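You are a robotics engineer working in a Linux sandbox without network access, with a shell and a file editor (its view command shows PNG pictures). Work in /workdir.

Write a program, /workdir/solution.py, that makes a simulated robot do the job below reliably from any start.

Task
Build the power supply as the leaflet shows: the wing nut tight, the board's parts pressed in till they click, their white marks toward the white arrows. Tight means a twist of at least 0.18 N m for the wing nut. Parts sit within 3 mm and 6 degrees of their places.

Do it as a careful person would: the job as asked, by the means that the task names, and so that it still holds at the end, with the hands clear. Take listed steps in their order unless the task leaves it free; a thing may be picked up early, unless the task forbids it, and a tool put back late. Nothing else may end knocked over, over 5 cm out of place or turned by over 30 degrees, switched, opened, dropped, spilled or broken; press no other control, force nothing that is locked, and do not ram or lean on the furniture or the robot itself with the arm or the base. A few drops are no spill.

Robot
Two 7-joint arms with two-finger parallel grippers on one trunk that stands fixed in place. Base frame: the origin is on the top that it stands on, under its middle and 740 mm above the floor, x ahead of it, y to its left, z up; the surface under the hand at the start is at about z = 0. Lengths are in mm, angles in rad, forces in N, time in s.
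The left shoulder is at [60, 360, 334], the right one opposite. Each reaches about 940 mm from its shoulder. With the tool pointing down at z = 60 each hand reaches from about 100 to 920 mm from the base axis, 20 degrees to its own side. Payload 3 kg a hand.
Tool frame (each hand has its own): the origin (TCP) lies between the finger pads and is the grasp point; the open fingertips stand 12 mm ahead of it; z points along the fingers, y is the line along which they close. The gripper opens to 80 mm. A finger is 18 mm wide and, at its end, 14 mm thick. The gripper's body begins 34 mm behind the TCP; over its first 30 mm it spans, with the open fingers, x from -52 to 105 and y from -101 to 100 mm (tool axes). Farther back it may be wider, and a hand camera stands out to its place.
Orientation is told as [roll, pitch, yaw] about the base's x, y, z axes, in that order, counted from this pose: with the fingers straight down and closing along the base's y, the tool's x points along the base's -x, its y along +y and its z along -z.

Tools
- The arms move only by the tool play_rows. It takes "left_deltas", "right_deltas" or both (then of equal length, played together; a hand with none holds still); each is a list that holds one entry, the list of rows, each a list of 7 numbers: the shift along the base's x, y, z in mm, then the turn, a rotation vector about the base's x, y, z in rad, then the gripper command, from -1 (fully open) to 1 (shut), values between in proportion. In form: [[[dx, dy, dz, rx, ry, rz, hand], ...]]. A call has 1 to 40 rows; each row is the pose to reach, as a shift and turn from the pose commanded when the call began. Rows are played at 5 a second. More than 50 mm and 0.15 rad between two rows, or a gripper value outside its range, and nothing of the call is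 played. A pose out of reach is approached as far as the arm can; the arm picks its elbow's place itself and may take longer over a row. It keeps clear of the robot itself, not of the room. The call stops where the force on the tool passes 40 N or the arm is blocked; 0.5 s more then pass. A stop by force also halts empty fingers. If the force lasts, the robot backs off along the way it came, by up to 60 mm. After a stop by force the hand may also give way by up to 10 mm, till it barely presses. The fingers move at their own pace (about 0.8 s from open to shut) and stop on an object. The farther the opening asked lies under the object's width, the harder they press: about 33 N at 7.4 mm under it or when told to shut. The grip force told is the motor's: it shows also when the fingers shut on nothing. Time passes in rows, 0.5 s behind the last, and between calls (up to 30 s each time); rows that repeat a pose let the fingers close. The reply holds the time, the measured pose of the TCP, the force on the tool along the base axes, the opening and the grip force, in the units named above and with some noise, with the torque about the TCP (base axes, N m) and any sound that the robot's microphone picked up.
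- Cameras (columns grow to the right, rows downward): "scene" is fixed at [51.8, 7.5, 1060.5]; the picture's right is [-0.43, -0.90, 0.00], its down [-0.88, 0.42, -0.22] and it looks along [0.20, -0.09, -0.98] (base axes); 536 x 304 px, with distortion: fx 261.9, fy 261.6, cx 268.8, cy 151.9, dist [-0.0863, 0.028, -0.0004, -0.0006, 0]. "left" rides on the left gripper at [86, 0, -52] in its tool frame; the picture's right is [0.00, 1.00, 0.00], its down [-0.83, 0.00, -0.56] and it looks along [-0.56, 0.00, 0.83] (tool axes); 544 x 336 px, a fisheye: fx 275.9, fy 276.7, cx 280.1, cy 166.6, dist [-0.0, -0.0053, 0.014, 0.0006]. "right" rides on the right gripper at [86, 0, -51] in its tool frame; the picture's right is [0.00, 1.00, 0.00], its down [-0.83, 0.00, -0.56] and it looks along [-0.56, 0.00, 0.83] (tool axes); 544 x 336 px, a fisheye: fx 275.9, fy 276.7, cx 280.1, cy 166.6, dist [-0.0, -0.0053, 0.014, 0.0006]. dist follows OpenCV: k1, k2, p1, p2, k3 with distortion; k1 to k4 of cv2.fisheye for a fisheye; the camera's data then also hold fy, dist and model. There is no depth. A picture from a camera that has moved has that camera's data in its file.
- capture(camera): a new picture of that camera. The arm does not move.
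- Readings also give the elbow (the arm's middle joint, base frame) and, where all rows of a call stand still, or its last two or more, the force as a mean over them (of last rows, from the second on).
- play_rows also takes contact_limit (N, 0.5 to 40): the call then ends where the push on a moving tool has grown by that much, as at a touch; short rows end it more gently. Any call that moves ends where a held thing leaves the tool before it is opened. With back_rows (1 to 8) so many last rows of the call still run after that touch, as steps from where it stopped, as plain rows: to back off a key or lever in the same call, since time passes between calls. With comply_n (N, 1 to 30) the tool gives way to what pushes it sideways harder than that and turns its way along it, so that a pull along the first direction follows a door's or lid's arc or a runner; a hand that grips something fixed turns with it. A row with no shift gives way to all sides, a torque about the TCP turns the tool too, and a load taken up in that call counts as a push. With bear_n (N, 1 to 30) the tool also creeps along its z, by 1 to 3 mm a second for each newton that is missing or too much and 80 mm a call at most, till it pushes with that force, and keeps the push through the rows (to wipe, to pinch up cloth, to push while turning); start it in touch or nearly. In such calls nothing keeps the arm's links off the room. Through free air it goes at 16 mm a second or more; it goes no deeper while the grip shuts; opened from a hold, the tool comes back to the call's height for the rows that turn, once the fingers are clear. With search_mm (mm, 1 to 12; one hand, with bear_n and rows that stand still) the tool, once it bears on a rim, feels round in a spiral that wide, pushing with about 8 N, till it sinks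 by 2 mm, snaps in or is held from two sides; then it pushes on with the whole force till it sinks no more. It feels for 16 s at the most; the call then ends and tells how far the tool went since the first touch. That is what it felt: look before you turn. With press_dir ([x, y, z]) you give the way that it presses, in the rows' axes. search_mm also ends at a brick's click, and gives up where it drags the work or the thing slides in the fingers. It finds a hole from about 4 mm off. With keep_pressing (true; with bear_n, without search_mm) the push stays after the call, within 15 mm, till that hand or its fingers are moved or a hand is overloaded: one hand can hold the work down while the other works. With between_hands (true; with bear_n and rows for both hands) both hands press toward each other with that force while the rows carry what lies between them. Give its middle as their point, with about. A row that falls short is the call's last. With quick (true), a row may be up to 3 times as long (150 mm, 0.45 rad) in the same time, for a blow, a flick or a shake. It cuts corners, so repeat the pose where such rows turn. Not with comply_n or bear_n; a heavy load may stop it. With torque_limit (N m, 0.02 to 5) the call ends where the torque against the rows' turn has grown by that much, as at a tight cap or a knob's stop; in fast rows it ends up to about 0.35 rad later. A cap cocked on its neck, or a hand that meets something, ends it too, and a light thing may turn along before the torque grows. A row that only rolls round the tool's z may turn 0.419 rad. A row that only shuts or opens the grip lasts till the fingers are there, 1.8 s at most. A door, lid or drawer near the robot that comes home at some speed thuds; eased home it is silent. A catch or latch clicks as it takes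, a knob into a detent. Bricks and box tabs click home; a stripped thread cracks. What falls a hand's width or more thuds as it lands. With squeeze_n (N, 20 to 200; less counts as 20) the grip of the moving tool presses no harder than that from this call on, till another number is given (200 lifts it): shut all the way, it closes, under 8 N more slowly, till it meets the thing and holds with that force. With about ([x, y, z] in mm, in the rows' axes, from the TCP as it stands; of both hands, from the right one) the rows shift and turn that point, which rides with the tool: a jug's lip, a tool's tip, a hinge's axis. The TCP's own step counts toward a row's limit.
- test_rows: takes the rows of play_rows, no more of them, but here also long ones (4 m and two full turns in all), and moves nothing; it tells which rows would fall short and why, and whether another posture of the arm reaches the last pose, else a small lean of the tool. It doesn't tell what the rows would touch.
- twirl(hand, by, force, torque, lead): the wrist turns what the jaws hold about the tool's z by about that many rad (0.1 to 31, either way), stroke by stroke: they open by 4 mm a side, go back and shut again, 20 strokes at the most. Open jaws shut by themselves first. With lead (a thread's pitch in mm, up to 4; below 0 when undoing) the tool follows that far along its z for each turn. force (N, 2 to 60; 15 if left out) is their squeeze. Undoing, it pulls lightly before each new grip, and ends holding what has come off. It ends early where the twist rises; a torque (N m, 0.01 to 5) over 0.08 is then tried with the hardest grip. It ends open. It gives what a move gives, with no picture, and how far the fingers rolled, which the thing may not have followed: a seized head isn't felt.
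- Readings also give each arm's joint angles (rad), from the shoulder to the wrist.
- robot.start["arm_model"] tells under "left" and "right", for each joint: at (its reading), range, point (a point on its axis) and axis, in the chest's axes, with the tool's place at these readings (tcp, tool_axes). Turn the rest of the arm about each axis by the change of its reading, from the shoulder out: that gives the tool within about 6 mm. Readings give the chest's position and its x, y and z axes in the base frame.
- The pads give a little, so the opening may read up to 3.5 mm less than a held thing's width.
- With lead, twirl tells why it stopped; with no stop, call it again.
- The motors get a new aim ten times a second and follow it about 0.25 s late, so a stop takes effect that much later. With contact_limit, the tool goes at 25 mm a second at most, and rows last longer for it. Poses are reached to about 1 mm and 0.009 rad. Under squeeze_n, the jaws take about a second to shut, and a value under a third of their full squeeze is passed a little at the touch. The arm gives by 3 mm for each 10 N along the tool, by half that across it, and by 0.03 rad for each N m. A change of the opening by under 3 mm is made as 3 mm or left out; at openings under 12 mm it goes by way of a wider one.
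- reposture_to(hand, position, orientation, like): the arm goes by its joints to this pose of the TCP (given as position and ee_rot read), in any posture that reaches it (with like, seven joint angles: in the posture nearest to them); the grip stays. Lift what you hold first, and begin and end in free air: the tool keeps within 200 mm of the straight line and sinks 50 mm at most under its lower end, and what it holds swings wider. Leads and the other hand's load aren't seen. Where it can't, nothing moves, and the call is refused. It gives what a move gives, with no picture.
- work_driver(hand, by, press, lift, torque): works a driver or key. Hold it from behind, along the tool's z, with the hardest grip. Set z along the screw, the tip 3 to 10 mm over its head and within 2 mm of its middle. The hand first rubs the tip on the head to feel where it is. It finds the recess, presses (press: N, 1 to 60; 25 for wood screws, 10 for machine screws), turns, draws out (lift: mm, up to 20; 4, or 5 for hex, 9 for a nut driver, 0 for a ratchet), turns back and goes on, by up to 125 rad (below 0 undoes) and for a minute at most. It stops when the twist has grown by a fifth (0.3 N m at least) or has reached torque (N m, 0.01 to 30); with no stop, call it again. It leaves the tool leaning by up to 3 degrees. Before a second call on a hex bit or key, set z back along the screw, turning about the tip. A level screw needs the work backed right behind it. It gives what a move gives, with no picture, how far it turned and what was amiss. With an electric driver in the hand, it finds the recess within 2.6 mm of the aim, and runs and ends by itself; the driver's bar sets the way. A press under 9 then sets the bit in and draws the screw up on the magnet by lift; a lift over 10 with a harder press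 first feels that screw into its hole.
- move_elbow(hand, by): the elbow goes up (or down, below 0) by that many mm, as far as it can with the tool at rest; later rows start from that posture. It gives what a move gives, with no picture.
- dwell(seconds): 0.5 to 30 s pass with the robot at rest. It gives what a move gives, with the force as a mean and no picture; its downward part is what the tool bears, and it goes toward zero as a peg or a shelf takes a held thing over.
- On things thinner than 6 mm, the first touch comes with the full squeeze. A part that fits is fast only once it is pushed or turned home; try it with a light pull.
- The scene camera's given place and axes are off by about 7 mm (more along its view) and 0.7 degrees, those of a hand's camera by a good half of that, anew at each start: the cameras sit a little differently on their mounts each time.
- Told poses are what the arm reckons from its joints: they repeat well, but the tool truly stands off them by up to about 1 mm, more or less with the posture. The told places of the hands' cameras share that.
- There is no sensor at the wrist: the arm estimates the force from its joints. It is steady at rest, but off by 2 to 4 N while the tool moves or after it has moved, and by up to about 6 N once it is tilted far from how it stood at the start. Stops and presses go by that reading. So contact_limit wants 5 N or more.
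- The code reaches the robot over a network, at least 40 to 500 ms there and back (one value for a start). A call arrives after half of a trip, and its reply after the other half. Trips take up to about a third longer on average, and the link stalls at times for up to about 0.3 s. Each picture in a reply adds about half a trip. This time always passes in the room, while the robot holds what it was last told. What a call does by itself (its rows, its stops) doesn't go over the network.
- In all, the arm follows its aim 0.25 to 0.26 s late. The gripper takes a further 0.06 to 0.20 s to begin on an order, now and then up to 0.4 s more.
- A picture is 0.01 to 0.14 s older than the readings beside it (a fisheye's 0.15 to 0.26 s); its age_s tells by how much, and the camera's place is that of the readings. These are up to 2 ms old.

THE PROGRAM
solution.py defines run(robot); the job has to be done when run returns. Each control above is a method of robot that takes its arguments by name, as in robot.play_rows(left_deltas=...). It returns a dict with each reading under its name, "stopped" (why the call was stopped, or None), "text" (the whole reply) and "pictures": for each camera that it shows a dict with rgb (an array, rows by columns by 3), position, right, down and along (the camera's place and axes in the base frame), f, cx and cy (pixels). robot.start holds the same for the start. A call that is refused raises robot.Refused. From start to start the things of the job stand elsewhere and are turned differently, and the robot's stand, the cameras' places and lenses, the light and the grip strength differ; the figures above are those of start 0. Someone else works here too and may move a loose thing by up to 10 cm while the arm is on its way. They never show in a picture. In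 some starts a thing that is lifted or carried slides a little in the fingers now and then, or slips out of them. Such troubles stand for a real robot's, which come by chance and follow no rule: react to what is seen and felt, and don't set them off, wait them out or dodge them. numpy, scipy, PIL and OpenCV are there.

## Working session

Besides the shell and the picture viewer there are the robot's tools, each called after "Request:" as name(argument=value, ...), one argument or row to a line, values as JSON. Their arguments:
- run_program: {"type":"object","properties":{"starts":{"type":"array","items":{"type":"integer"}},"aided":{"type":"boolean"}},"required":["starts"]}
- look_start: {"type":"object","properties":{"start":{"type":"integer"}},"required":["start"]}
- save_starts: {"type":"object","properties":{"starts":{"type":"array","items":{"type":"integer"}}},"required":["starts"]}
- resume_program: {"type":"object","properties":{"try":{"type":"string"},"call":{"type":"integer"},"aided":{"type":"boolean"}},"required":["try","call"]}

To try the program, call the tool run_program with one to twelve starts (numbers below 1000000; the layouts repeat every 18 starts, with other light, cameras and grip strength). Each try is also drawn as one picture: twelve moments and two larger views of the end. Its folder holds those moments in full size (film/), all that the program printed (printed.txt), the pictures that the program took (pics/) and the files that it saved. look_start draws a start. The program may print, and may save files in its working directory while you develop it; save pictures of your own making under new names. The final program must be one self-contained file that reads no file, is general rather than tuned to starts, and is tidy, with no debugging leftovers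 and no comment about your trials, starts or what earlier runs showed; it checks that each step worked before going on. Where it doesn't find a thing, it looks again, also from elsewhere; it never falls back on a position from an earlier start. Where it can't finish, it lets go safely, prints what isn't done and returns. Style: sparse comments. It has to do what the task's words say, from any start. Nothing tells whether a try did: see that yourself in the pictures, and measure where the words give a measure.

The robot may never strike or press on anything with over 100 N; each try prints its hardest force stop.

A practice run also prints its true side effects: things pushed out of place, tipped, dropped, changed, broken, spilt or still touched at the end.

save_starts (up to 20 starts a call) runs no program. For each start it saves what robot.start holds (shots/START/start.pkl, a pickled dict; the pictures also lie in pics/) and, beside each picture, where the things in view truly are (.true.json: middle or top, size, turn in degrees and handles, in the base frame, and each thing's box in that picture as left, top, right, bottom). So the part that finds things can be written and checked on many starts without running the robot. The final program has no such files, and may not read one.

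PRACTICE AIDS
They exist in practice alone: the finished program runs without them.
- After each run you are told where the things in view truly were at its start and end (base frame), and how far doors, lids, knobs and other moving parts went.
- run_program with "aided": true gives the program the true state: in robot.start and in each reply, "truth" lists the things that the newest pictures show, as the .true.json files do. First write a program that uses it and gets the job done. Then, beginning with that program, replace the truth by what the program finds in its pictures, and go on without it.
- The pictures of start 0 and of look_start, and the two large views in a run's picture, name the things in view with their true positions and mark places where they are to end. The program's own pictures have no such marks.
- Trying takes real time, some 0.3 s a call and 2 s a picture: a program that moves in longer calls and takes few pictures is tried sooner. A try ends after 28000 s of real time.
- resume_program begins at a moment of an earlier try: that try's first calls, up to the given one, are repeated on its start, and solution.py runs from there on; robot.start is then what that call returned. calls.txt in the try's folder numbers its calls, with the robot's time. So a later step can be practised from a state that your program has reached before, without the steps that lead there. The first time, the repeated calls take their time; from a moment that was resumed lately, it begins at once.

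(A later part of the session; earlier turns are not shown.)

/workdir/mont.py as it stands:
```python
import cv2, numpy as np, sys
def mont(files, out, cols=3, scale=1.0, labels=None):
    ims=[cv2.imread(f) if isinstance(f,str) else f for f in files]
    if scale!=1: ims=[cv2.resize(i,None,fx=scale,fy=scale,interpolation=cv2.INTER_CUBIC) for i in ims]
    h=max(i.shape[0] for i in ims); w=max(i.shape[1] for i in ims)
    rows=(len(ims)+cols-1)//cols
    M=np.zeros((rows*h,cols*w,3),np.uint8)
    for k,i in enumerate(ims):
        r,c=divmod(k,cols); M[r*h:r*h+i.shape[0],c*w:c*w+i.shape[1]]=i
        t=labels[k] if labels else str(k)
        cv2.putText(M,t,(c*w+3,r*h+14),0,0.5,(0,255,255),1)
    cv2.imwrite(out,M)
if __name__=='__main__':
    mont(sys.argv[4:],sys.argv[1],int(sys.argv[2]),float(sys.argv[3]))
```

Request:
run_program(
  starts=[0],
  aided=true,
)

```text
start 0: the program ran to its end; ended at 39 s after 29 calls; force stops 0; side effects: none; picture: runs/003_start0/film.png
truly, at the start (base frame, mm): transformer seat middle [231.0, 24.0, 8.0], turned 139.0 degrees; toroid transformer middle [536.0, 197.0, 14.0], turned 49.0 degrees; clamp disc middle [346.0, 183.0, 8.0], turned -91.0 degrees; wing nut middle [184.0, 117.0, 7.0], turned -140.0 degrees; can capacitor middle [512.0, -295.0, 13.0], turned -115.0 degrees; can capacitor middle [538.0, -52.0, 13.0], turned 71.0 degrees; regulator card middle [417.0, -403.0, 35.0], turned -90.0 degrees; heat sink middle [320.0, -553.0, 11.0], turned -148.0 degrees; cartridge fuse middle [486.0, -549.0, 5.0], turned -155.0 degrees; plug-in relay middle [264.0, -340.0, 14.0], turned 25.0 degrees; pointer knob middle [462.0, -286.0, 10.0], turned -93.0 degrees; terminal plug middle [552.0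, -516.0, 8.0], turned -17.0 degrees; power supply leaflet middle [671.0, -143.0, 133.0], turned -88.0 degrees; parts holder middle [420.0, -431.0, 11.0], turned -90.0 degrees; power supply chassis middle [385.0, -80.0, 30.0], turned -90.0 degrees
truly, at the end (base frame, mm): transformer seat middle [231.0, 24.0, 8.0], turned 139.0 degrees; toroid transformer middle [536.0, 197.0, 14.0], turned 49.0 degrees; clamp disc middle [346.0, 183.0, 8.0], turned -91.0 degrees; wing nut middle [184.0, 117.0, 7.0], turned -140.0 degrees; can capacitor middle [512.0, -295.0, 13.0], turned -115.0 degrees; can capacitor middle [538.0, -52.0, 13.0], turned 71.0 degrees; regulator card middle [417.0, -403.0, 35.0], turned -90.0 degrees; heat sink middle [320.0, -553.0, 11.0], turned -148.0 degrees; cartridge fuse middle [486.0, -549.0, 5.0], turned -155.0 degrees; plug-in relay middle [264.0, -340.0, 14.0], turned 25.0 degrees; pointer knob middle [462.0, -286.0, 10.0], turned -93.0 degrees; terminal plug middle [552.0, -516.0, 8.0], turned -17.0 degrees; power supply chassis middle [385.0, -80.0, 30.0], turned -90.0 degrees; power supply leaflet middle [671.0, -143.0, 133.0], turned -88.0 degrees; parts holder middle [420.0, -431.0, 11.0], turned -90.0 degrees
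.2]
left_ee_rot: [0.0, 0.002, 0.003]
left_wrist_force: [1.0, -0.4, 0.8]
left_moment: [0.08, 0.05, -0.3]
left_width: 79.9
left_grip_force: 0.1
left_joint angles: [0.833, 0.428, 0.182, 2.166, -0.138, 0.559, 1.117]
left_elbow: [187.0, 198.1, 588.0]
right_position: [362.3, -451.7, 348.1]
right_ee_rot: [0.0, 0.006, 0.004]
right_wrist_force: [-2.8, 0.5, -2.7]
right_moment: [-0.14, -0.34, 0.02]
right_width: 79.9
right_grip_force: 0.1
right_joint angles: [-0.286, -0.763, -0.007, 2.709, -0.005, 1.201, -0.293]
right_elbow: [-92.1, -315.8, 619.9]
left joints allow a turn about the tool's z of: [5.411, -1.571]
chest position: [-0.0, -0.1, 334.0]
chest axes: [[1.0, -0.0001, 0.0], [0.0001, 1.0, 0.0], [0.0, 0.0, 1.0]]
cap 0.5631794929504395 ['stopped', 'text', 'taken', 'truth', 'pictures']
left [356.   0.  98.] 3 0.43537282943725586 [] {'stopped': None, 'time': 38.1, 'left_position': [355.8, 0.3, 98.4], 'left_ee_rot': [-0.002, 0.002, 0.003], 'left_wrist_force': [0.3, -0.9, -0.2], 'left_moment': [0.31, 0.01, 0.08], 'left_width': 79.9, 'left_grip_force': 0.0, 'left_joint angles': [0.693, 0.222, 0.176, 2.513, -0.091, 0.412, 0.949], 'left_elbow': [165.1, 254.0, 623.8], 'right_position': [362.4, -451.4, 348.2], 'right_ee_rot': [0.0, 0.006, 0.004], 'right_wrist_force': [-2.6, 1.4, -2.5], 'right_moment': [-0.22, -0.31, 0.02], 'right_width': 79.9, 'right_grip_force': 0.2, 'right_joint angles': [-0.286, -0.763, -0.005, 2.709, -0.005, 1.201, -0.293], 'right_elbow': [-92.1, -315.8, 619.9], "left joints allow a turn about the tool's z of": [5.236, -1.222], 'chest position': [-0.0, -0.1, 334.0], 'chest axes': [[1.0, 0.0001, 0.0], [-0.0001, 1.0, 0.0], [0.0, 0.0, 1.0]]}
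time: 38.1
left_position: [355.8, 0.3, 98.4]
left_ee_rot: [-0.002, 0.002, 0.003]
left_wrist_force: [0.3, -0.9, -0.2]
left_moment: [0.31, 0.01, 0.08]
left_width: 79.9
left_grip_force: 0.0
left_joint angles: [0.693, 0.222, 0.176, 2.513, -0.091, 0.412, 0.949]
left_elbow: [165.1, 254.0, 623.8]
right_position: [362.4, -451.4, 348.2]
right_ee_rot: [0.0, 0.006, 0.004]
right_wrist_force: [-2.6, 1.4, -2.5]
right_moment: [-0.22, -0.31, 0.02]
right_width: 79.9
right_grip_force: 0.2
right_joint angles: [-0.286, -0.763, -0.005, 2.709, -0.005, 1.201, -0.293]
right_elbow: [-92.1, -315.8, 619.9]
left joints allow a turn about the tool's z of: [5.236, -1.222]
chest position: [-0.0, -0.1, 334.0]
chest axes: [[1.0, 0.0001, 0.0], [-0.0001, 1.0, 0.0], [0.0, 0.0, 1.0]]
cap 0.5095019340515137 ['stopped', 'text', 'taken', 'truth', 'pictures']
```

```bash
cd /workdir; ls runs/003_start0 runs/003_start0/*/; head -c 4500 runs/003_start0/printed.txt; cat runs/003_start0/calls.txt | cut -c1-200 | head; python3 - <<'E'
import cv2,glob
from mont import mont
f=sorted(glob.glob('runs/003_start0/pics/*left.png'))
ims=[cv2.rotate(cv2.imread(x),cv2.ROTATE_180) for x in f]
print(f)
mont(ims[1:2],'tmp/a.png',1,3)
mont(ims[2:8],'tmp/b.png',2,1.7)
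mont(ims[8:],'tmp/c.png',2,1.7)
E
```

```text
runs/003_start0:
calls.txt
film
film.png
pics
printed.txt
solution.py

runs/003_start0/film/:
00_0s.png
01_7s.png
02_7s.png
03_12s.png
04_19s.png
05_19s.png
06_24s.png
07_24s.png
08_31s.png
09_36s.png
10_36s.png
11_39s.png

runs/003_start0/pics/:
000_left.json
000_left.png
000_right.json
000_right.png
000_scene.json
000_scene.png
005_left.json
005_left.png
007_left.json
007_left.png
009_left.json
009_left.png
012_left.json
012_left.png
014_left.json
014_left.png
017_left.json
017_left.png
019_left.json
019_left.png
023_left.json
023_left.png
025_left.json
025_left.png
028_left.json
028_left.png
030_left.json
030_left.png
032_left.json
032_left.png
035_left.json
035_left.png
['Refused', 'start']
[{'name': 'transformer seat', 'centre': [231.0, 24.0, 8.0], 'size': [58.0, 58.0, 16.0], 'yaw': 139.0, 'tilt': 0, 'foot_top_z': [0.0, 16.0]}, {'name': 'toroid transformer', 'centre': [536.0, 197.0, 14.0], 'size': [58.0, 58.0, 28.0], 'yaw': 49.0, 'tilt': 0, 'foot_top_z': [0.0, 28.0]}, {'name': 'clamp disc', 'centre': [346.0, 183.0, 8.0], 'size': [50.0, 50.0, 15.0], 'yaw': -91.0, 'tilt': 0, 'foot_top_z': [0.0, 15.0]}, {'name': 'wing nut', 'centre': [184.0, 117.0, 7.0], 'size': [34.0, 14.0, 17.0], 'yaw': -140.0, 'tilt': 90, 'foot_top_z': [0.0, 14.0]}, {'name': 'can capacitor', 'centre': [512.0, -295.0, 13.0], 'size': [25.0, 25.0, 47.0], 'yaw': -115.0, 'tilt': 90, 'foot_top_z': [0.0, 25.0]}, {'name': 'can capacitor', 'centre': [538.0, -52.0, 13.0], 'size': [25.0, 25.0, 47.0], 'yaw': 71.0, 'tilt': 90, 'foot_top_z': [0.0, 25.0]}, {'name': 'regulator card', 'centre': [417.0, -403.0, 35.0], 'size': [44.0, 6.0, 42.0], 'yaw': -90.0, 'tilt': 2, 'foot_top_z': [14.0, 56.0]}, {'name': 'heat sink', 'centre': [320.0, -553.0, 11.0], 'size': [30.0, 21.0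, 30.0], 'yaw': -148.0, 'tilt': 90, 'foot_top_z': [0.0, 21.0]}, {'name': 'cartridge fuse', 'centre': [486.0, -549.0, 5.0], 'size': [38.0, 10.0, 10.0], 'yaw': -155.0, 'tilt': 0, 'foot_top_z': [0.0, 10.0]}, {'name': 'plug-in relay', 'centre': [264.0, -340.0, 14.0], 'size': [28.0, 28.0, 36.0], 'yaw': 25.0, 'tilt': 90, 'foot_top_z': [0.0, 28.0]}, {'name': 'pointer knob', 'centre': [462.0, -286.0, 10.0], 'size': [24.0, 24.0, 20.0], 'yaw': -93.0, 'tilt': 0, 'foot_top_z': [0.0, 20.0]}, {'name': 'terminal plug', 'centre': [552.0, -516.0, 8.0], 'size': [24.0, 15.0, 26.0], 'yaw': -17.0, 'tilt': 90, 'foot_top_z': [0.0, 15.0]}, {'name': 'power supply leaflet', 'centre': [671.0, -143.0, 133.0], 'size': [420.0, 193.0, 265.0], 'yaw': -88.0, 'tilt': 0, 'foot_top_z': [0.0, 265.0]}, {'name': 'parts holder', 'centre': [420.0, -431.0, 11.0], 'size': [230.0, 52.0, 22.0], 'yaw': -90.0, 'tilt': 0, 'foot_top_z': [0.0, 22.0]}, {'name': 'power supply chassis', 'centre': [385.0, -80.0, 30.0], 'size': [320.0, 150.0, 59.0], 'yaw': -90.0, 'tilt': 0, 'foot_top_z': [0.0, 59.0]}]
left [620, -70, 350] 3 0.39222264289855957 [] {'stopped': None, 'time': 1.5, 'left_position': [620.0, -70.2, 349.7], 'left_ee_rot': [0.0, 0.0, 0.002], 'left_wrist_force': [0.5, -0.5, 1.4], 'left_moment': [0.06, 0.18, 0.0], 'left_width': 79.9, 'left_grip_force': 0.1, 'left_joint angles': [0.682, 0.508, -0.037, 1.309, 0.017, 1.325, 0.648], 'left_elbow': [237.1, 219.9, 570.0], 'right_position': [362.4, -451.4, 348.2], 'right_ee_rot': [0.0, 0.006, 0.004], 'right_wrist_force': [0.1, 0.0, -0.2], 'right_moment': [0.02, -0.01, 0.01], 'right_width': 79.9, 'right_grip_force': 0.0, 'right_joint angles': [-0.288, -0.763, -0.005, 2.709, -0.005, 1.201, -0.293], 'right_elbow': [-92.1, -315.1, 619.1], "left joints allow a turn about the tool's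 z of": [4.538, -1.571], 'chest position': [-0.0, -0.1, 334.0], 'chest axes': [[1.0, 0.0, 0.0], [0.0, 1.0, 0.0], [0.0, 0.0, 1.0]]}
time: 1.5
left_position: [620.0, -70.2, 349.7]
left_ee_rot: [0.0, 0.0, 0.002]
left_wrist_force: [0.5, -0.5, 1.4]
left_moment: [0.06, 0.18, 0.0]
left_width: 79.9
left_grip_force: 0.1
left_joint angles: [0.682, 0.508, -0.037, 1.309, 0.017, 1.325, 0.648]
left_elbow: [237.1, 219.9, 570.0]
right_position: [362.4, -451.4, 348.2]
right_ee_rot: [0.0, 0.006, 0.004]
right_wrist_force: [0.1, 0.0, -0.2]
right_moment: [0.02, -0.01, 0.01]
right_width: 79.9
right_grip_force: 0.0
right_joint angles: [-0.288, -0.763, -0.005, 2.709, -0.005, 1.201, -0.293]
right_elbow: [-92.1, -315.1, 619.1]
left joints allow a turn about the tool's z of: [4.538, -1.571]
chest position: [-0.0, -0.1, 334.0]
chest axes: [[1.0, 0.0, 0.0], [0.0, 1.0, 0.0], [0.0, 0.0, 1.0]]
left [350, 100, 350] 8 0.6103911399841309 [] {'stopped': None, 'time': 4.3, 'left_position': [350.3, 99.9, 349.6], 'left_ee_rot': [0.0, -0.002, 0.002], 'left_wrist_force': [1.0, -1.8, 0.4], 'left_moment': [0.07, 0.17, -0.15], 'left_width': 79.9, 'left_grip_force': 0.0, 'left_joint angles': [0.733, -0.503, -0.002, 2.527, -0.002, 1.115, 0.733], 'left_elbow': [1.0, 414.1, 651.1], 'right_position': [362.4, -451.4, 348.3], 'right_ee_rot': [0.0, 0.006, 0.004], 'right_wrist_force': [-1.0, -0.2, -1.2], 'right_moment': [0.04, -0.12, 0.0], 'right_width': 79.9, 'right_grip_force': 0.1, 'right_joint angles': [-0.288, -0.763, -0.005, 2.709, -0.005, 1.201, -0.293], 'right_elbow': [-92.0, -315.1, 620.1], "left joints allow a turn about the tool's z of": [5.41 1.5 s play_rows
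2 4.3 s play_rows
3 6.8 s play_rows
4 7.2 s capture
5 9.5 s play_rows
6 9.9 s capture
7 11.8 s play_rows
8 12.2 s capture
9 14.3 s play_rows
10 14.7 s capture
['runs/003_start0/pics/000_left.png', 'runs/003_start0/pics/005_left.png', 'runs/003_start0/pics/007_left.png', 'runs/003_start0/pics/009_left.png', 'runs/003_start0/pics/012_left.png', 'runs/003_start0/pics/014_left.png', 'runs/003_start0/pics/017_left.png', 'runs/003_start0/pics/019_left.png', 'runs/003_start0/pics/023_left.png', 'runs/003_start0/pics/025_left.png', 'runs/003_start0/pics/028_left.png', 'runs/003_start0/pics/030_left.png', 'runs/003_start0/pics/032_left.png', 'runs/003_start0/pics/035_left.png']
```

View /workdir/tmp/a.png

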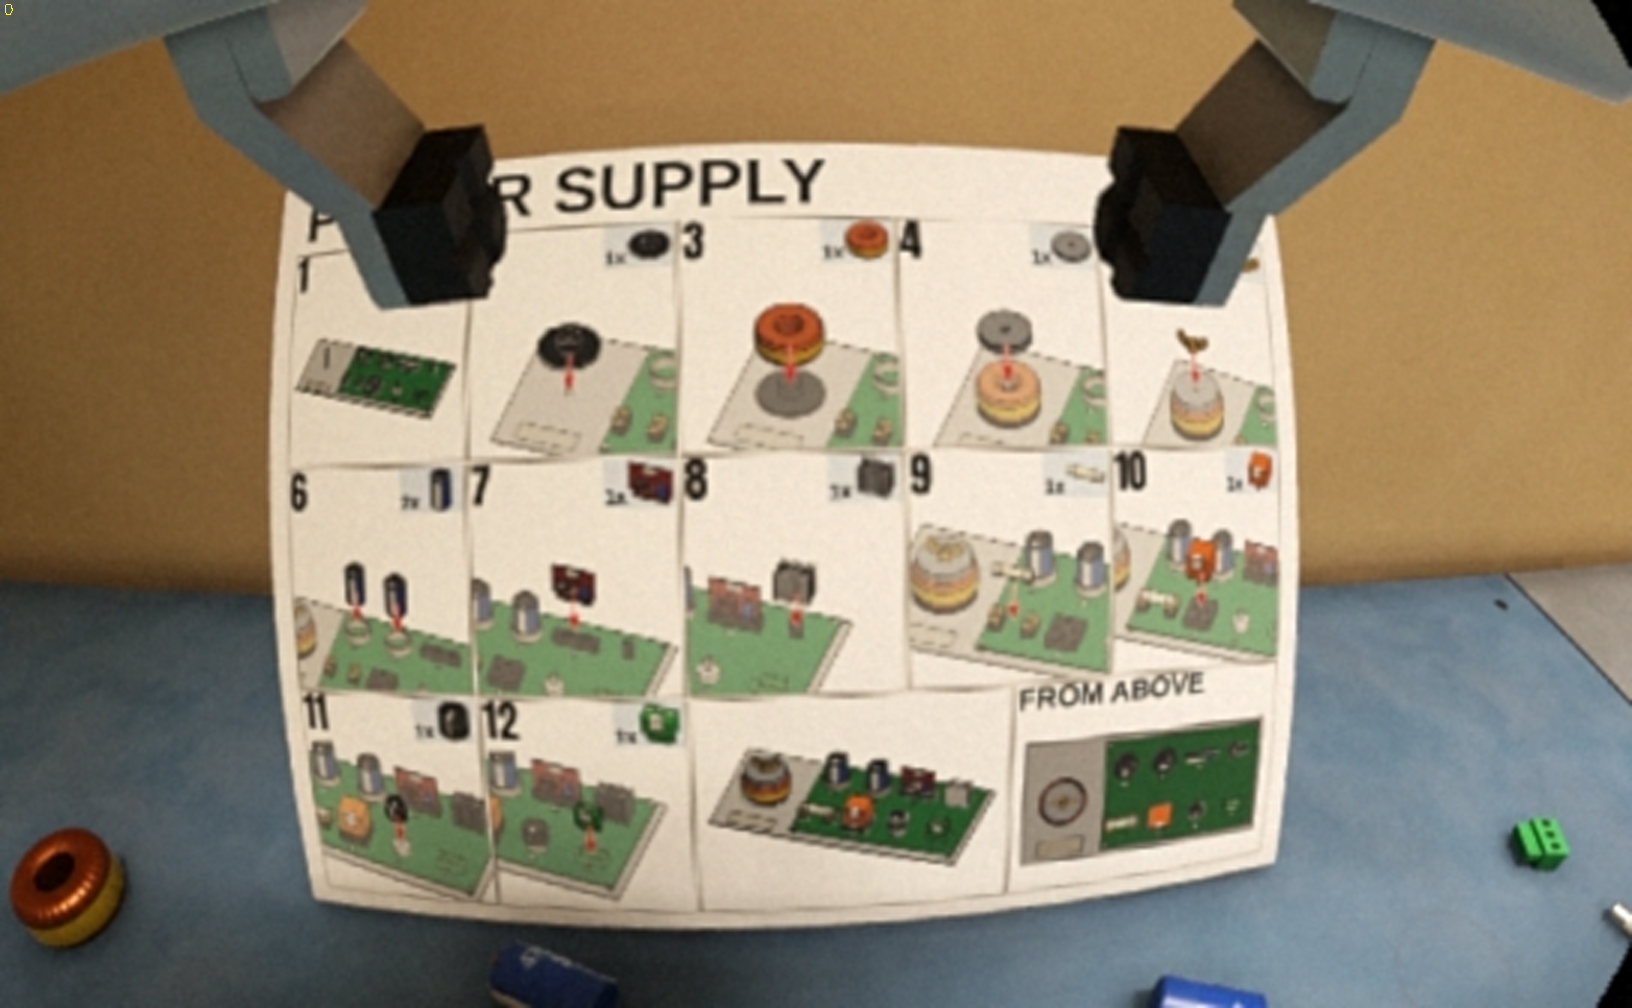

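View /workdir/tmp/b.png

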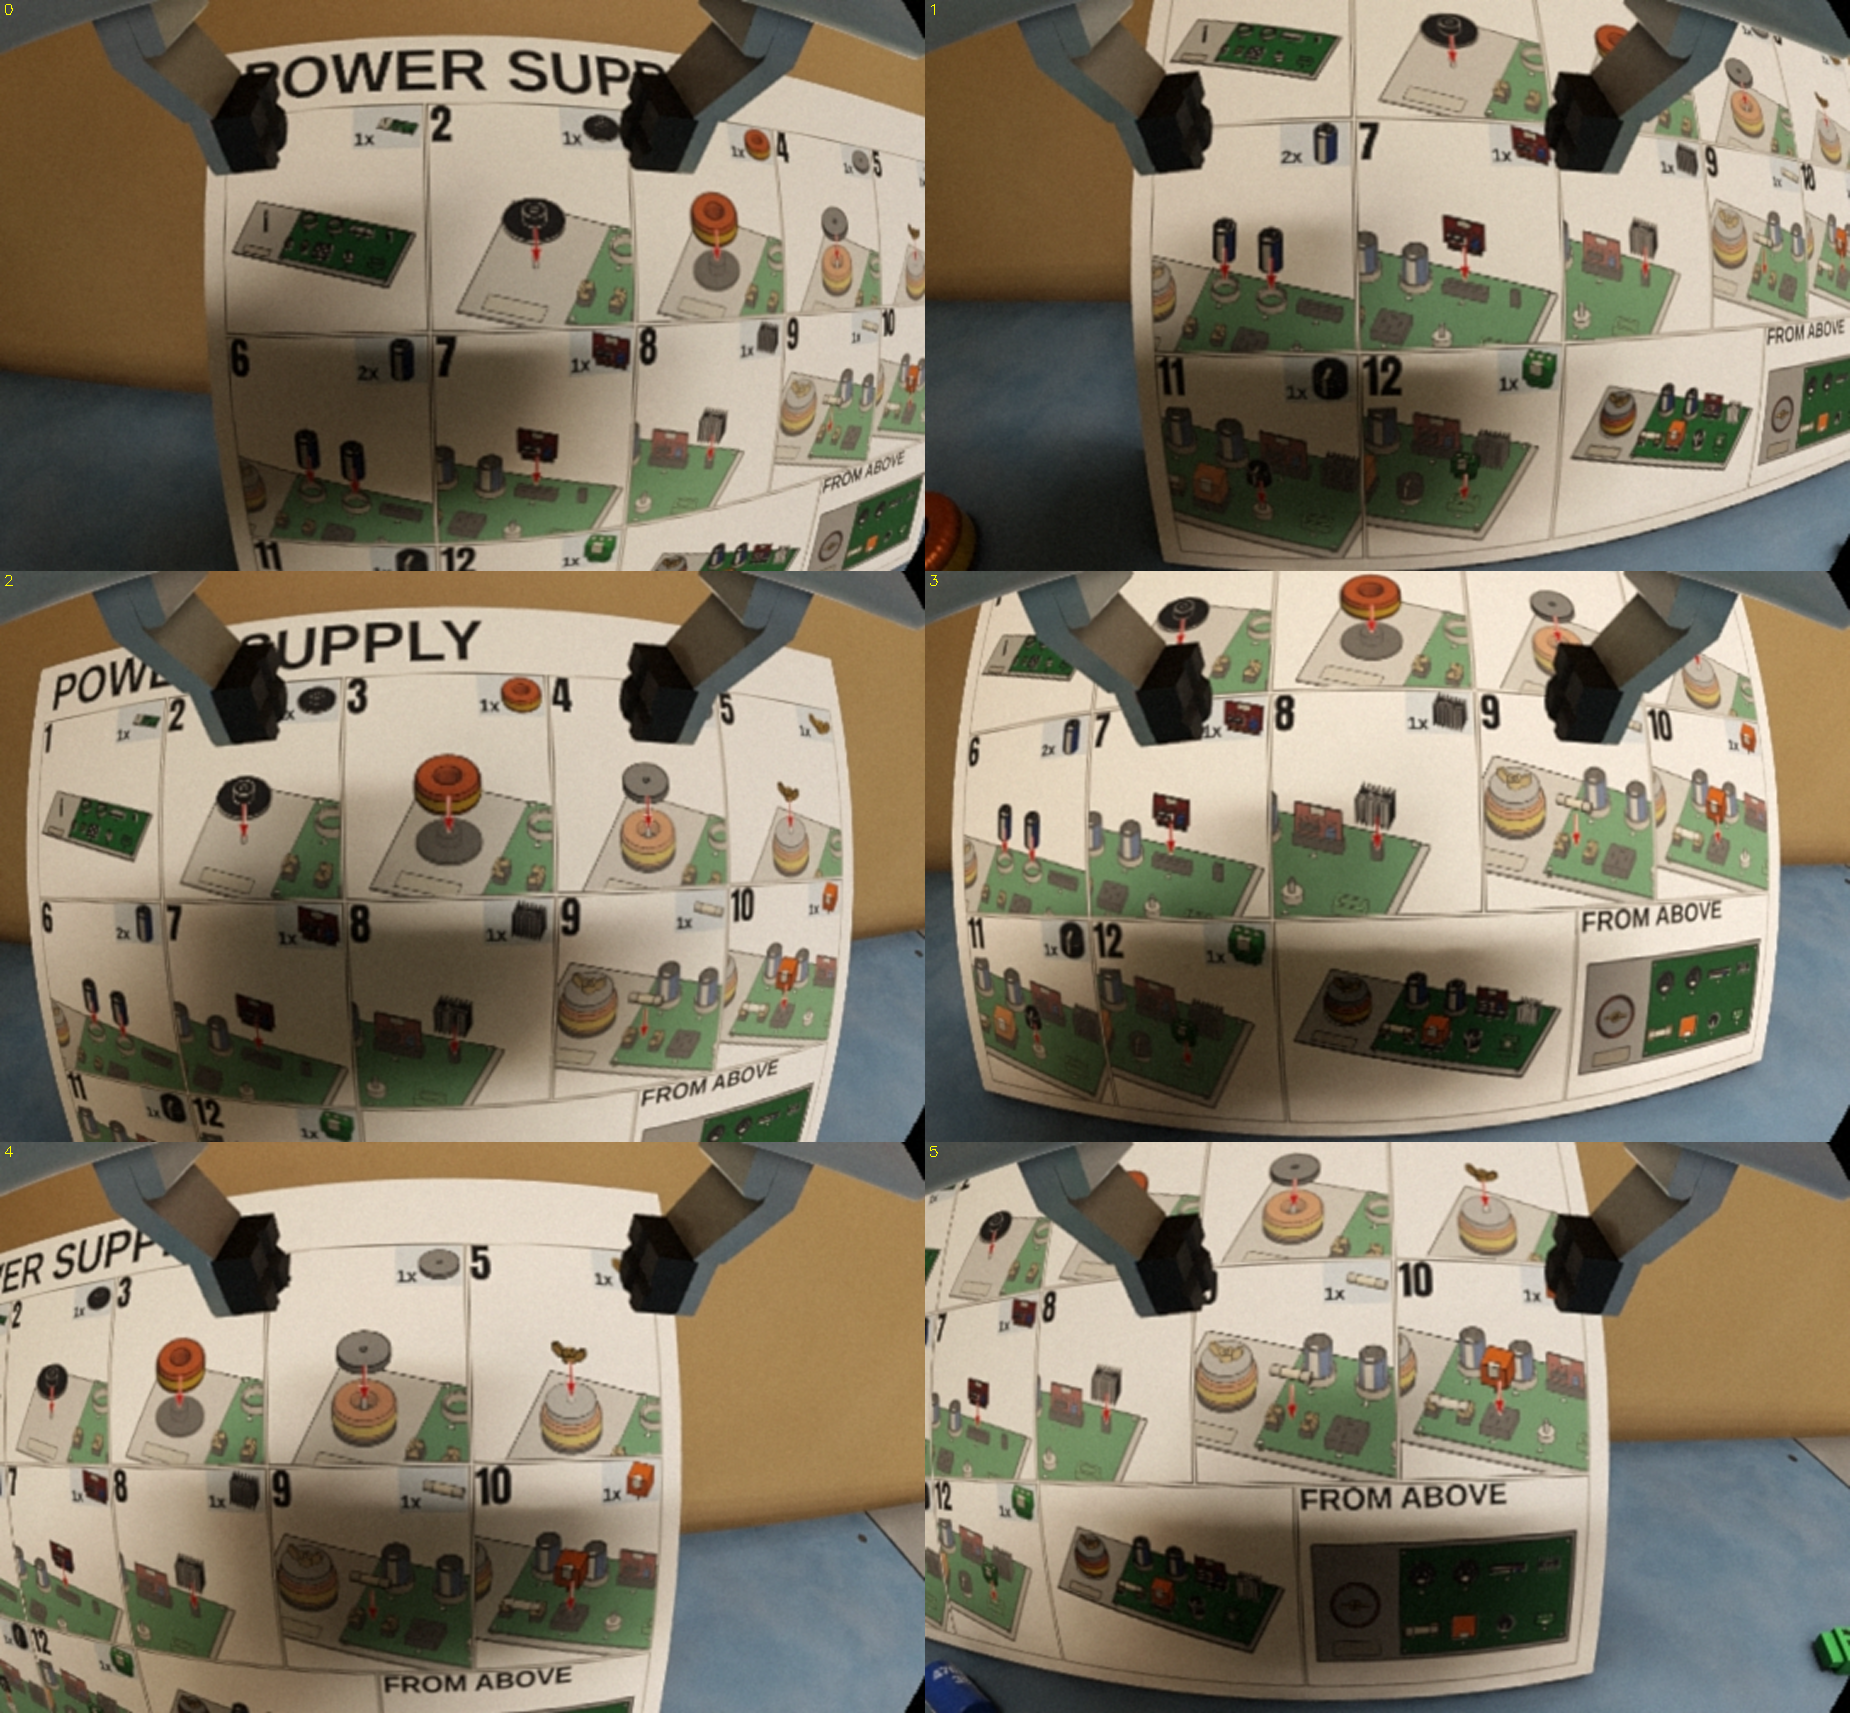

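View /workdir/tmp/c.png

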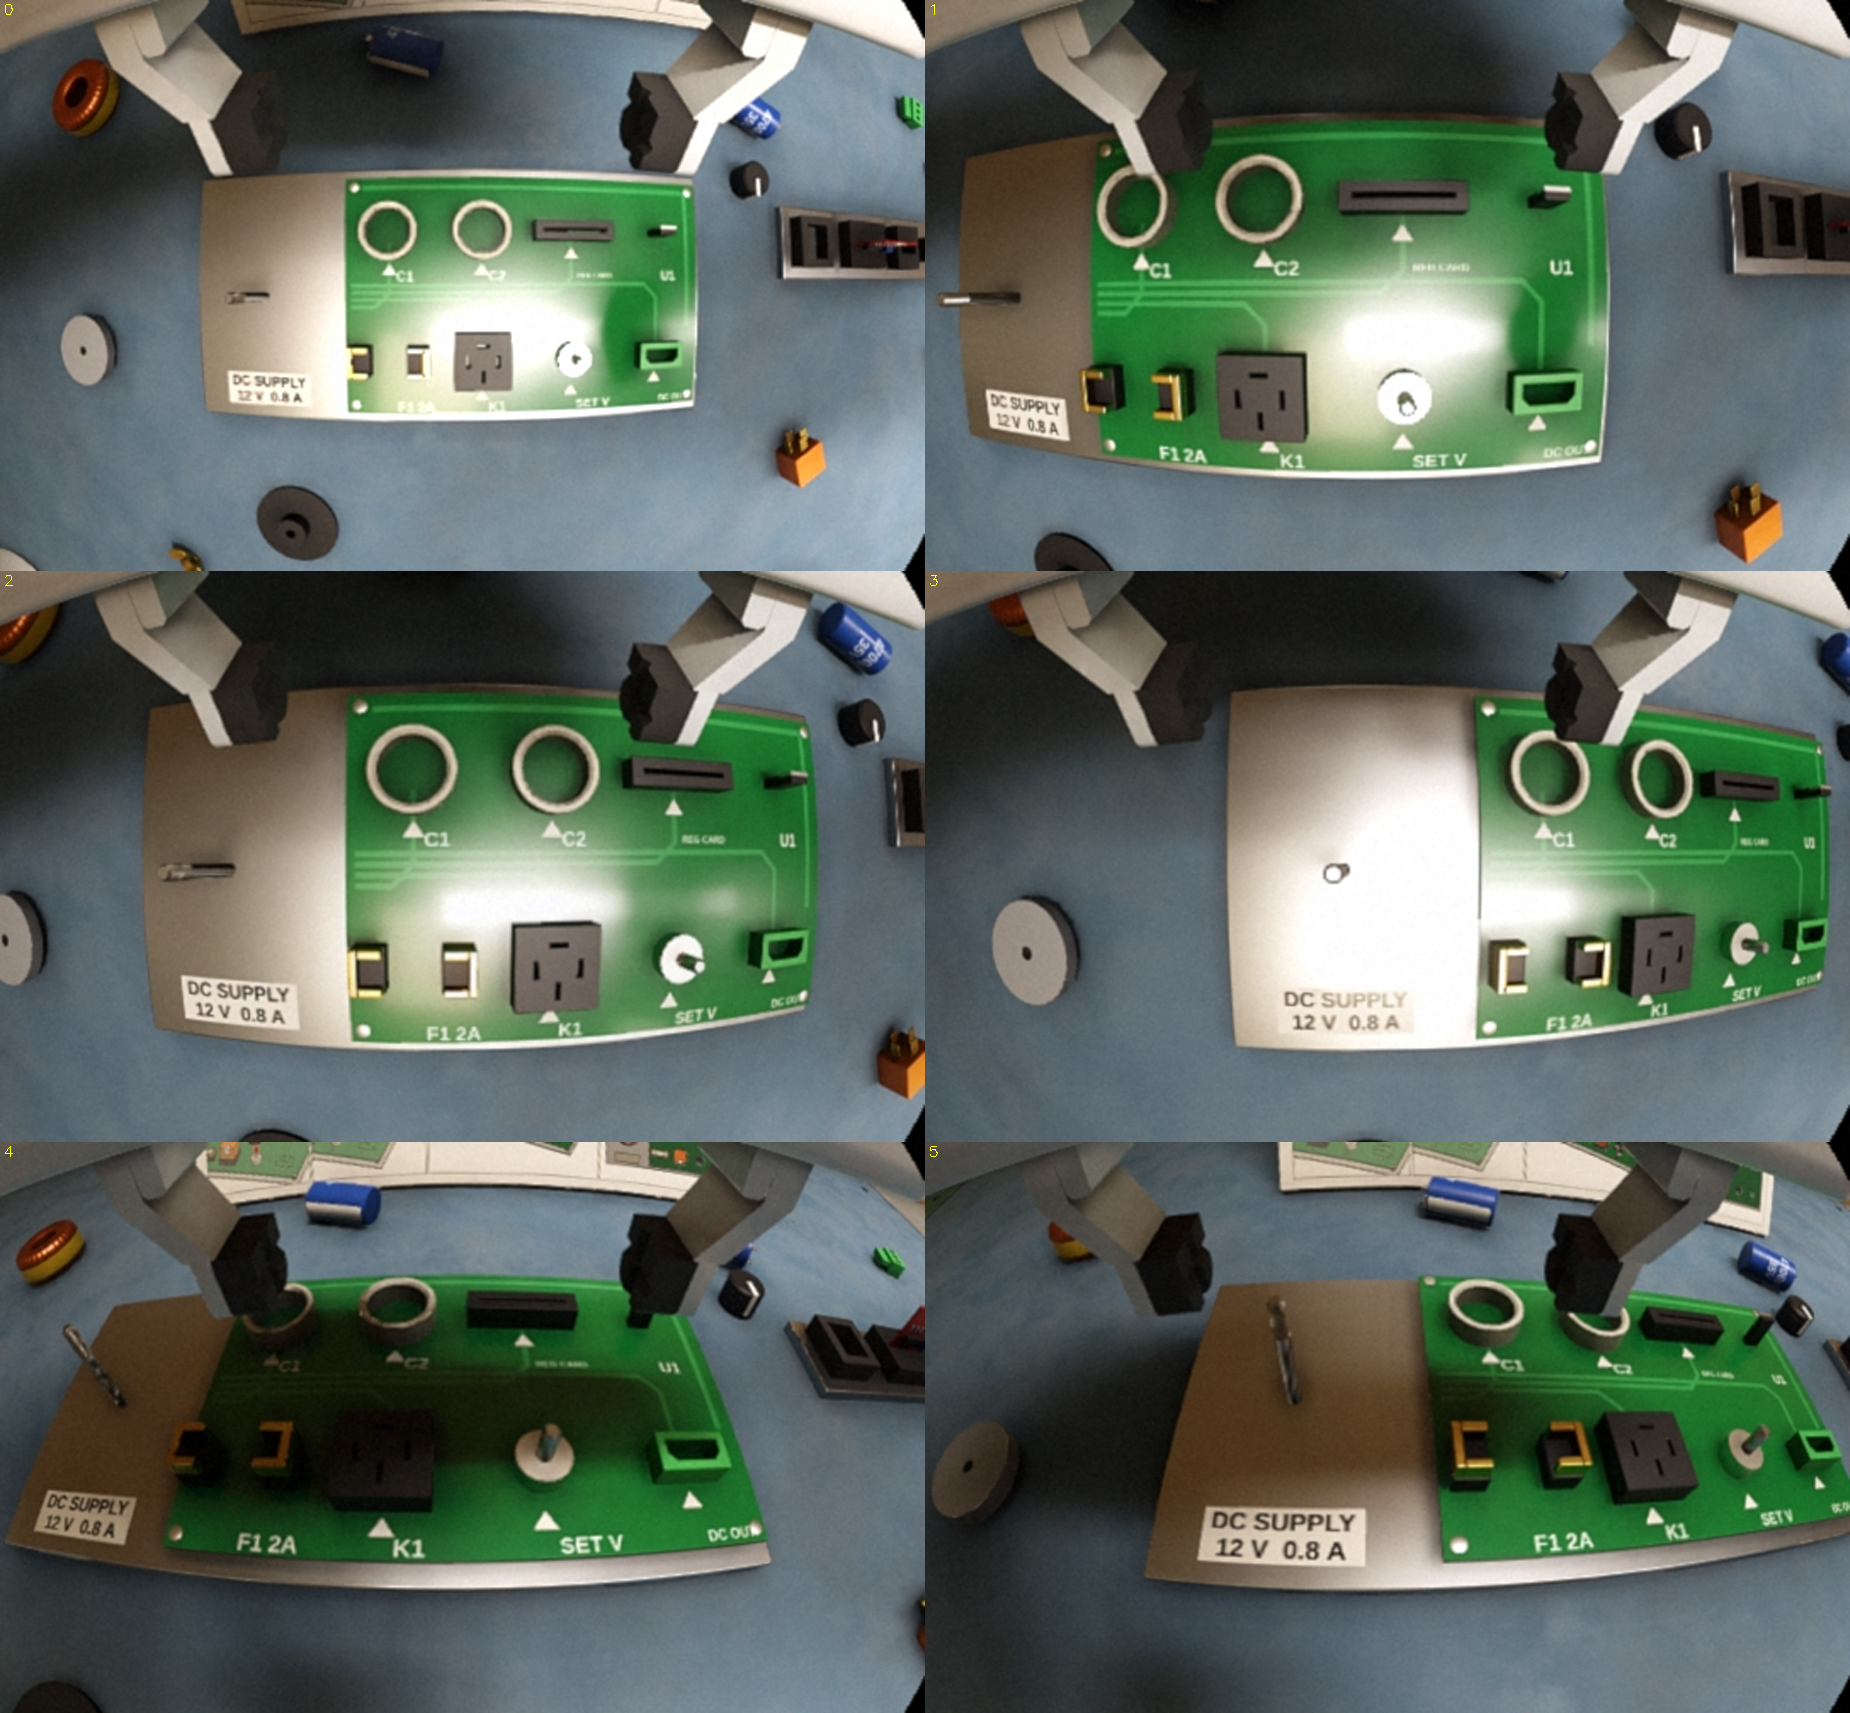

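View /workdir/runs/003_start0/film.png

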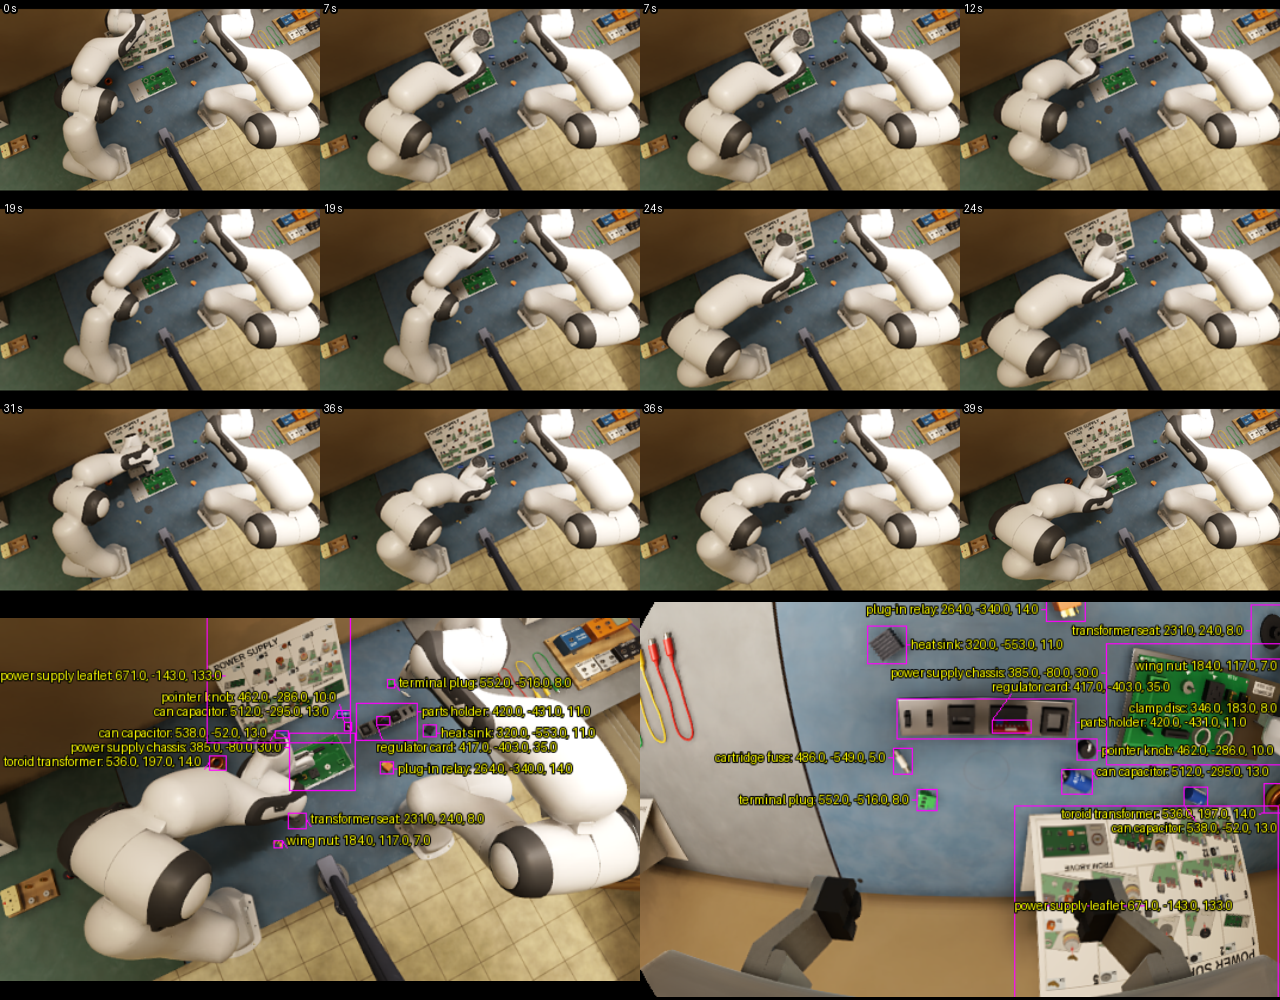

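```bash
cd /workdir; cat > dev.py <<'E'
import numpy as np, time, pickle
from scipy.spatial.transform import Rotation as Rot
R0=np.diag([-1.,1,-1])
def rpy2R(r): return Rot.from_euler('xyz',r).as_matrix()@R0
def Ry(a): return Rot.from_euler('y',a,degrees=True).as_matrix()
def Rz(a): return Rot.from_euler('z',a,degrees=True).as_matrix()
def Rx(a): return Rot.from_euler('x',a,degrees=True).as_matrix()
class D:
    def __init__(s,robot):
        s.r=robot; s.last=robot.start
        s.cmd={h:[np.array(robot.start[h+'_position']),rpy2R(robot.start[h+'_ee_rot'])] for h in('left','right')}
        s.g={'left':-1,'right':-1}
        s.T={}
        for t in robot.start.get('truth',[]): s.T.setdefault(t['name'].split()[-1],[]).append(t)
        s.n=0; s.log=[]
    def rows(s,h,p,R,g,step=45):
        p0,Ra=s.cmd[h]; d=np.array(p)-p0; rv=Rot.from_matrix(R@Ra.T).as_rotvec()
        n=int(max(1,np.ceil(np.linalg.norm(d)/step),np.ceil(np.linalg.norm(rv)/0.14)))
        return [[float(x) for x in [*(d*k/n),*(rv*k/n),g]] for k in list(range(1,n+1))+[n]]
    def go(s,h,p,R=None,g=None,step=45,v=False,**kw):
        if R is None: R=s.cmd[h][1]
        if g is not None: s.g[h]=g
        r=s.r.play_rows(**{h+'_deltas':[s.rows(h,p,R,s.g[h],step)]},**kw)
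        s.cmd[h]=[np.array(p,float),R]; s.last=r
        e=np.array(r[h+'_position'])-p; er=Rot.from_matrix(rpy2R(r[h+'_ee_rot'])@R.T).magnitude()
        extra={k:v for k,v in r.items() if not k.startswith(('left','right','chest')) and k not in('text','truth','pictures','time') and v is not None}
        if v or r['stopped'] or np.linalg.norm(e)>2 or er>.02 or extra:
            print(h,np.round(p,1),'err',e.round(1),round(er,3),'F',r[h+'_wrist_force'],'w',r[h+'_width'],r[h+'_grip_force'],'q',r[h+'_joint angles'],extra)
        if r['stopped']: s.cmd[h]=[np.array(r[h+'_position']),rpy2R(r[h+'_ee_rot'])]
        return r
    def snap(s,h,tag=''):
        r=s.r.capture(camera=h); p=r['pictures'][h]
        s.log.append(dict(tag=tag,pic=p,hand=h,last={k:v for k,v in s.last.items() if k!='pictures'},truth=r.get('truth')))
        return p
    def look(s,h,target,R,dist,tag=''):
        c=np.array(target)-dist*R@np.array([-.56,0,.83])
        s.go(h,c-R@np.array([86,0,-52.]),R); return s.snap(h,tag)
    def save(s): pickle.dump(s.log,open('log.pkl','wb'))
E
cat > solution.py <<'E'
from dev import *
def run(robot):
    d=D(robot)
    d.go('left',[620,-70,350],R0); d.go('left',[350,200,300],R0)
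    def orbit(h,n,yaws,dist=105,i=0):
        c=np.array(d.T[n][i]['centre'])
        d.go(h,[c[0],c[1],170],R0)
        for y in yaws:
            d.look(h,c,Rz(y)@R0,dist+25,n)
        d.go(h,[c[0],c[1],170],R0)
    orbit('right','sink',(-80,-30,30,90,150),90)
    orbit('right','fuse',(-60,30))
    orbit('right','plug',(-80,-20,50,110),105)
    orbit('right','card',(-80,0,80,170),105)
    orbit('right','knob',(-30,30),115)
    orbit('right','relay',(-80,-20,40,100,160),100)
    d.go('right',[350,-400,300],R0)
    orbit('left','nut',(-130,-70,0,50),90)
    orbit('left','seat',(0,))
    orbit('left','disc',(0,))
    orbit('left','transformer',(0,),125)
    d.go('left',[350,200,300],R0)
    print(robot.test_rows(left_deltas=[[[0,0,0,0,0,1,-1],[900,0,0,0,0,1,-1]]]))
    d.go('right',[380,-150,250],R0)
    d.look('left',[380,-150,290],Rz(-90)@Ry(-56)@R0,280,'grip')
    d.go('right',[380,-150,250],Rz(90)@R0); d.snap('left','grip')
    d.go('right',[380,-150,250],Rz(90)@R0,g=1);d.go('right',[380,-150,250],Rz(90)@R0,g=1,v=True); d.snap('left','grip'); d.snap('right','shut')
    d.save()
E
```

```text
(no output)
```

Request:
run_program(
  starts=[0],
  aided=true,
)

```text
start 0: the program crashed; ended at 0 s after 0 calls; force stops 0; side effects: none; picture: runs/004_start0/film.png
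truly, at the start (base frame, mm): transformer seat middle [231.0, 24.0, 8.0], turned 139.0 degrees; toroid transformer middle [536.0, 197.0, 14.0], turned 49.0 degrees; clamp disc middle [346.0, 183.0, 8.0], turned -91.0 degrees; wing nut middle [184.0, 117.0, 7.0], turned -140.0 degrees; can capacitor middle [512.0, -295.0, 13.0], turned -115.0 degrees; can capacitor middle [538.0, -52.0, 13.0], turned 71.0 degrees; regulator card middle [417.0, -403.0, 35.0], turned -90.0 degrees; heat sink middle [320.0, -553.0, 11.0], turned -148.0 degrees; cartridge fuse middle [486.0, -549.0, 5.0], turned -155.0 degrees; plug-in relay middle [264.0, -340.0, 14.0], turned 25.0 degrees; pointer knob middle [462.0, -286.0, 10.0], turned -93.0 degrees; terminal plug middle [552.0, -516.0, 8.0], turned -17.0 degrees; power supply leaflet middle [671.0, -143.0, 133.0], turned -88.0 degrees; parts holder middle [420.0, -431.0, 11.0], turned -90.0 degrees; power supply chassis middle [385.0, -80.0, 30.0], turned -90.0 degrees
truly, at the end (base frame, mm): transformer seat middle [231.0, 24.0, 8.0], turned 139.0 degrees; toroid transformer middle [536.0, 197.0, 14.0], turned 49.0 degrees; clamp disc middle [346.0, 183.0, 8.0], turned -91.0 degrees; wing nut middle [184.0, 117.0, 7.0], turned -140.0 degrees; can capacitor middle [512.0, -295.0, 13.0], turned -115.0 degrees; can capacitor middle [538.0, -52.0, 13.0], turned 71.0 degrees; regulator card middle [417.0, -403.0, 35.0], turned -90.0 degrees; heat sink middle [320.0, -553.0, 11.0], turned -148.0 degrees; cartridge fuse middle [486.0, -549.0, 5.0], turned -155.0 degrees; plug-in relay middle [264.0, -340.0, 14.0], turned 25.0 degrees; pointer knob middle [462.0, -286.0, 10.0], turned -93.0 degrees; terminal plug middle [552.0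, -516.0, 8.0], turned -17.0 degrees; power supply leaflet middle [671.0, -143.0, 133.0], turned -88.0 degrees; parts holder middle [420.0, -431.0, 11.0], turned -90.0 degrees; power supply chassis middle [385.0, -80.0, 30.0], turned -90.0 degrees
Traceback (most recent call last):
  File "solution.py", line 1, in <module>
    from dev import *
ModuleNotFoundError: No module named 'dev'
```

```bash
cd /workdir; tail -n +2 solution.py > exp.py; cat dev.py exp.py > solution.py
```

```text
(no output)
```

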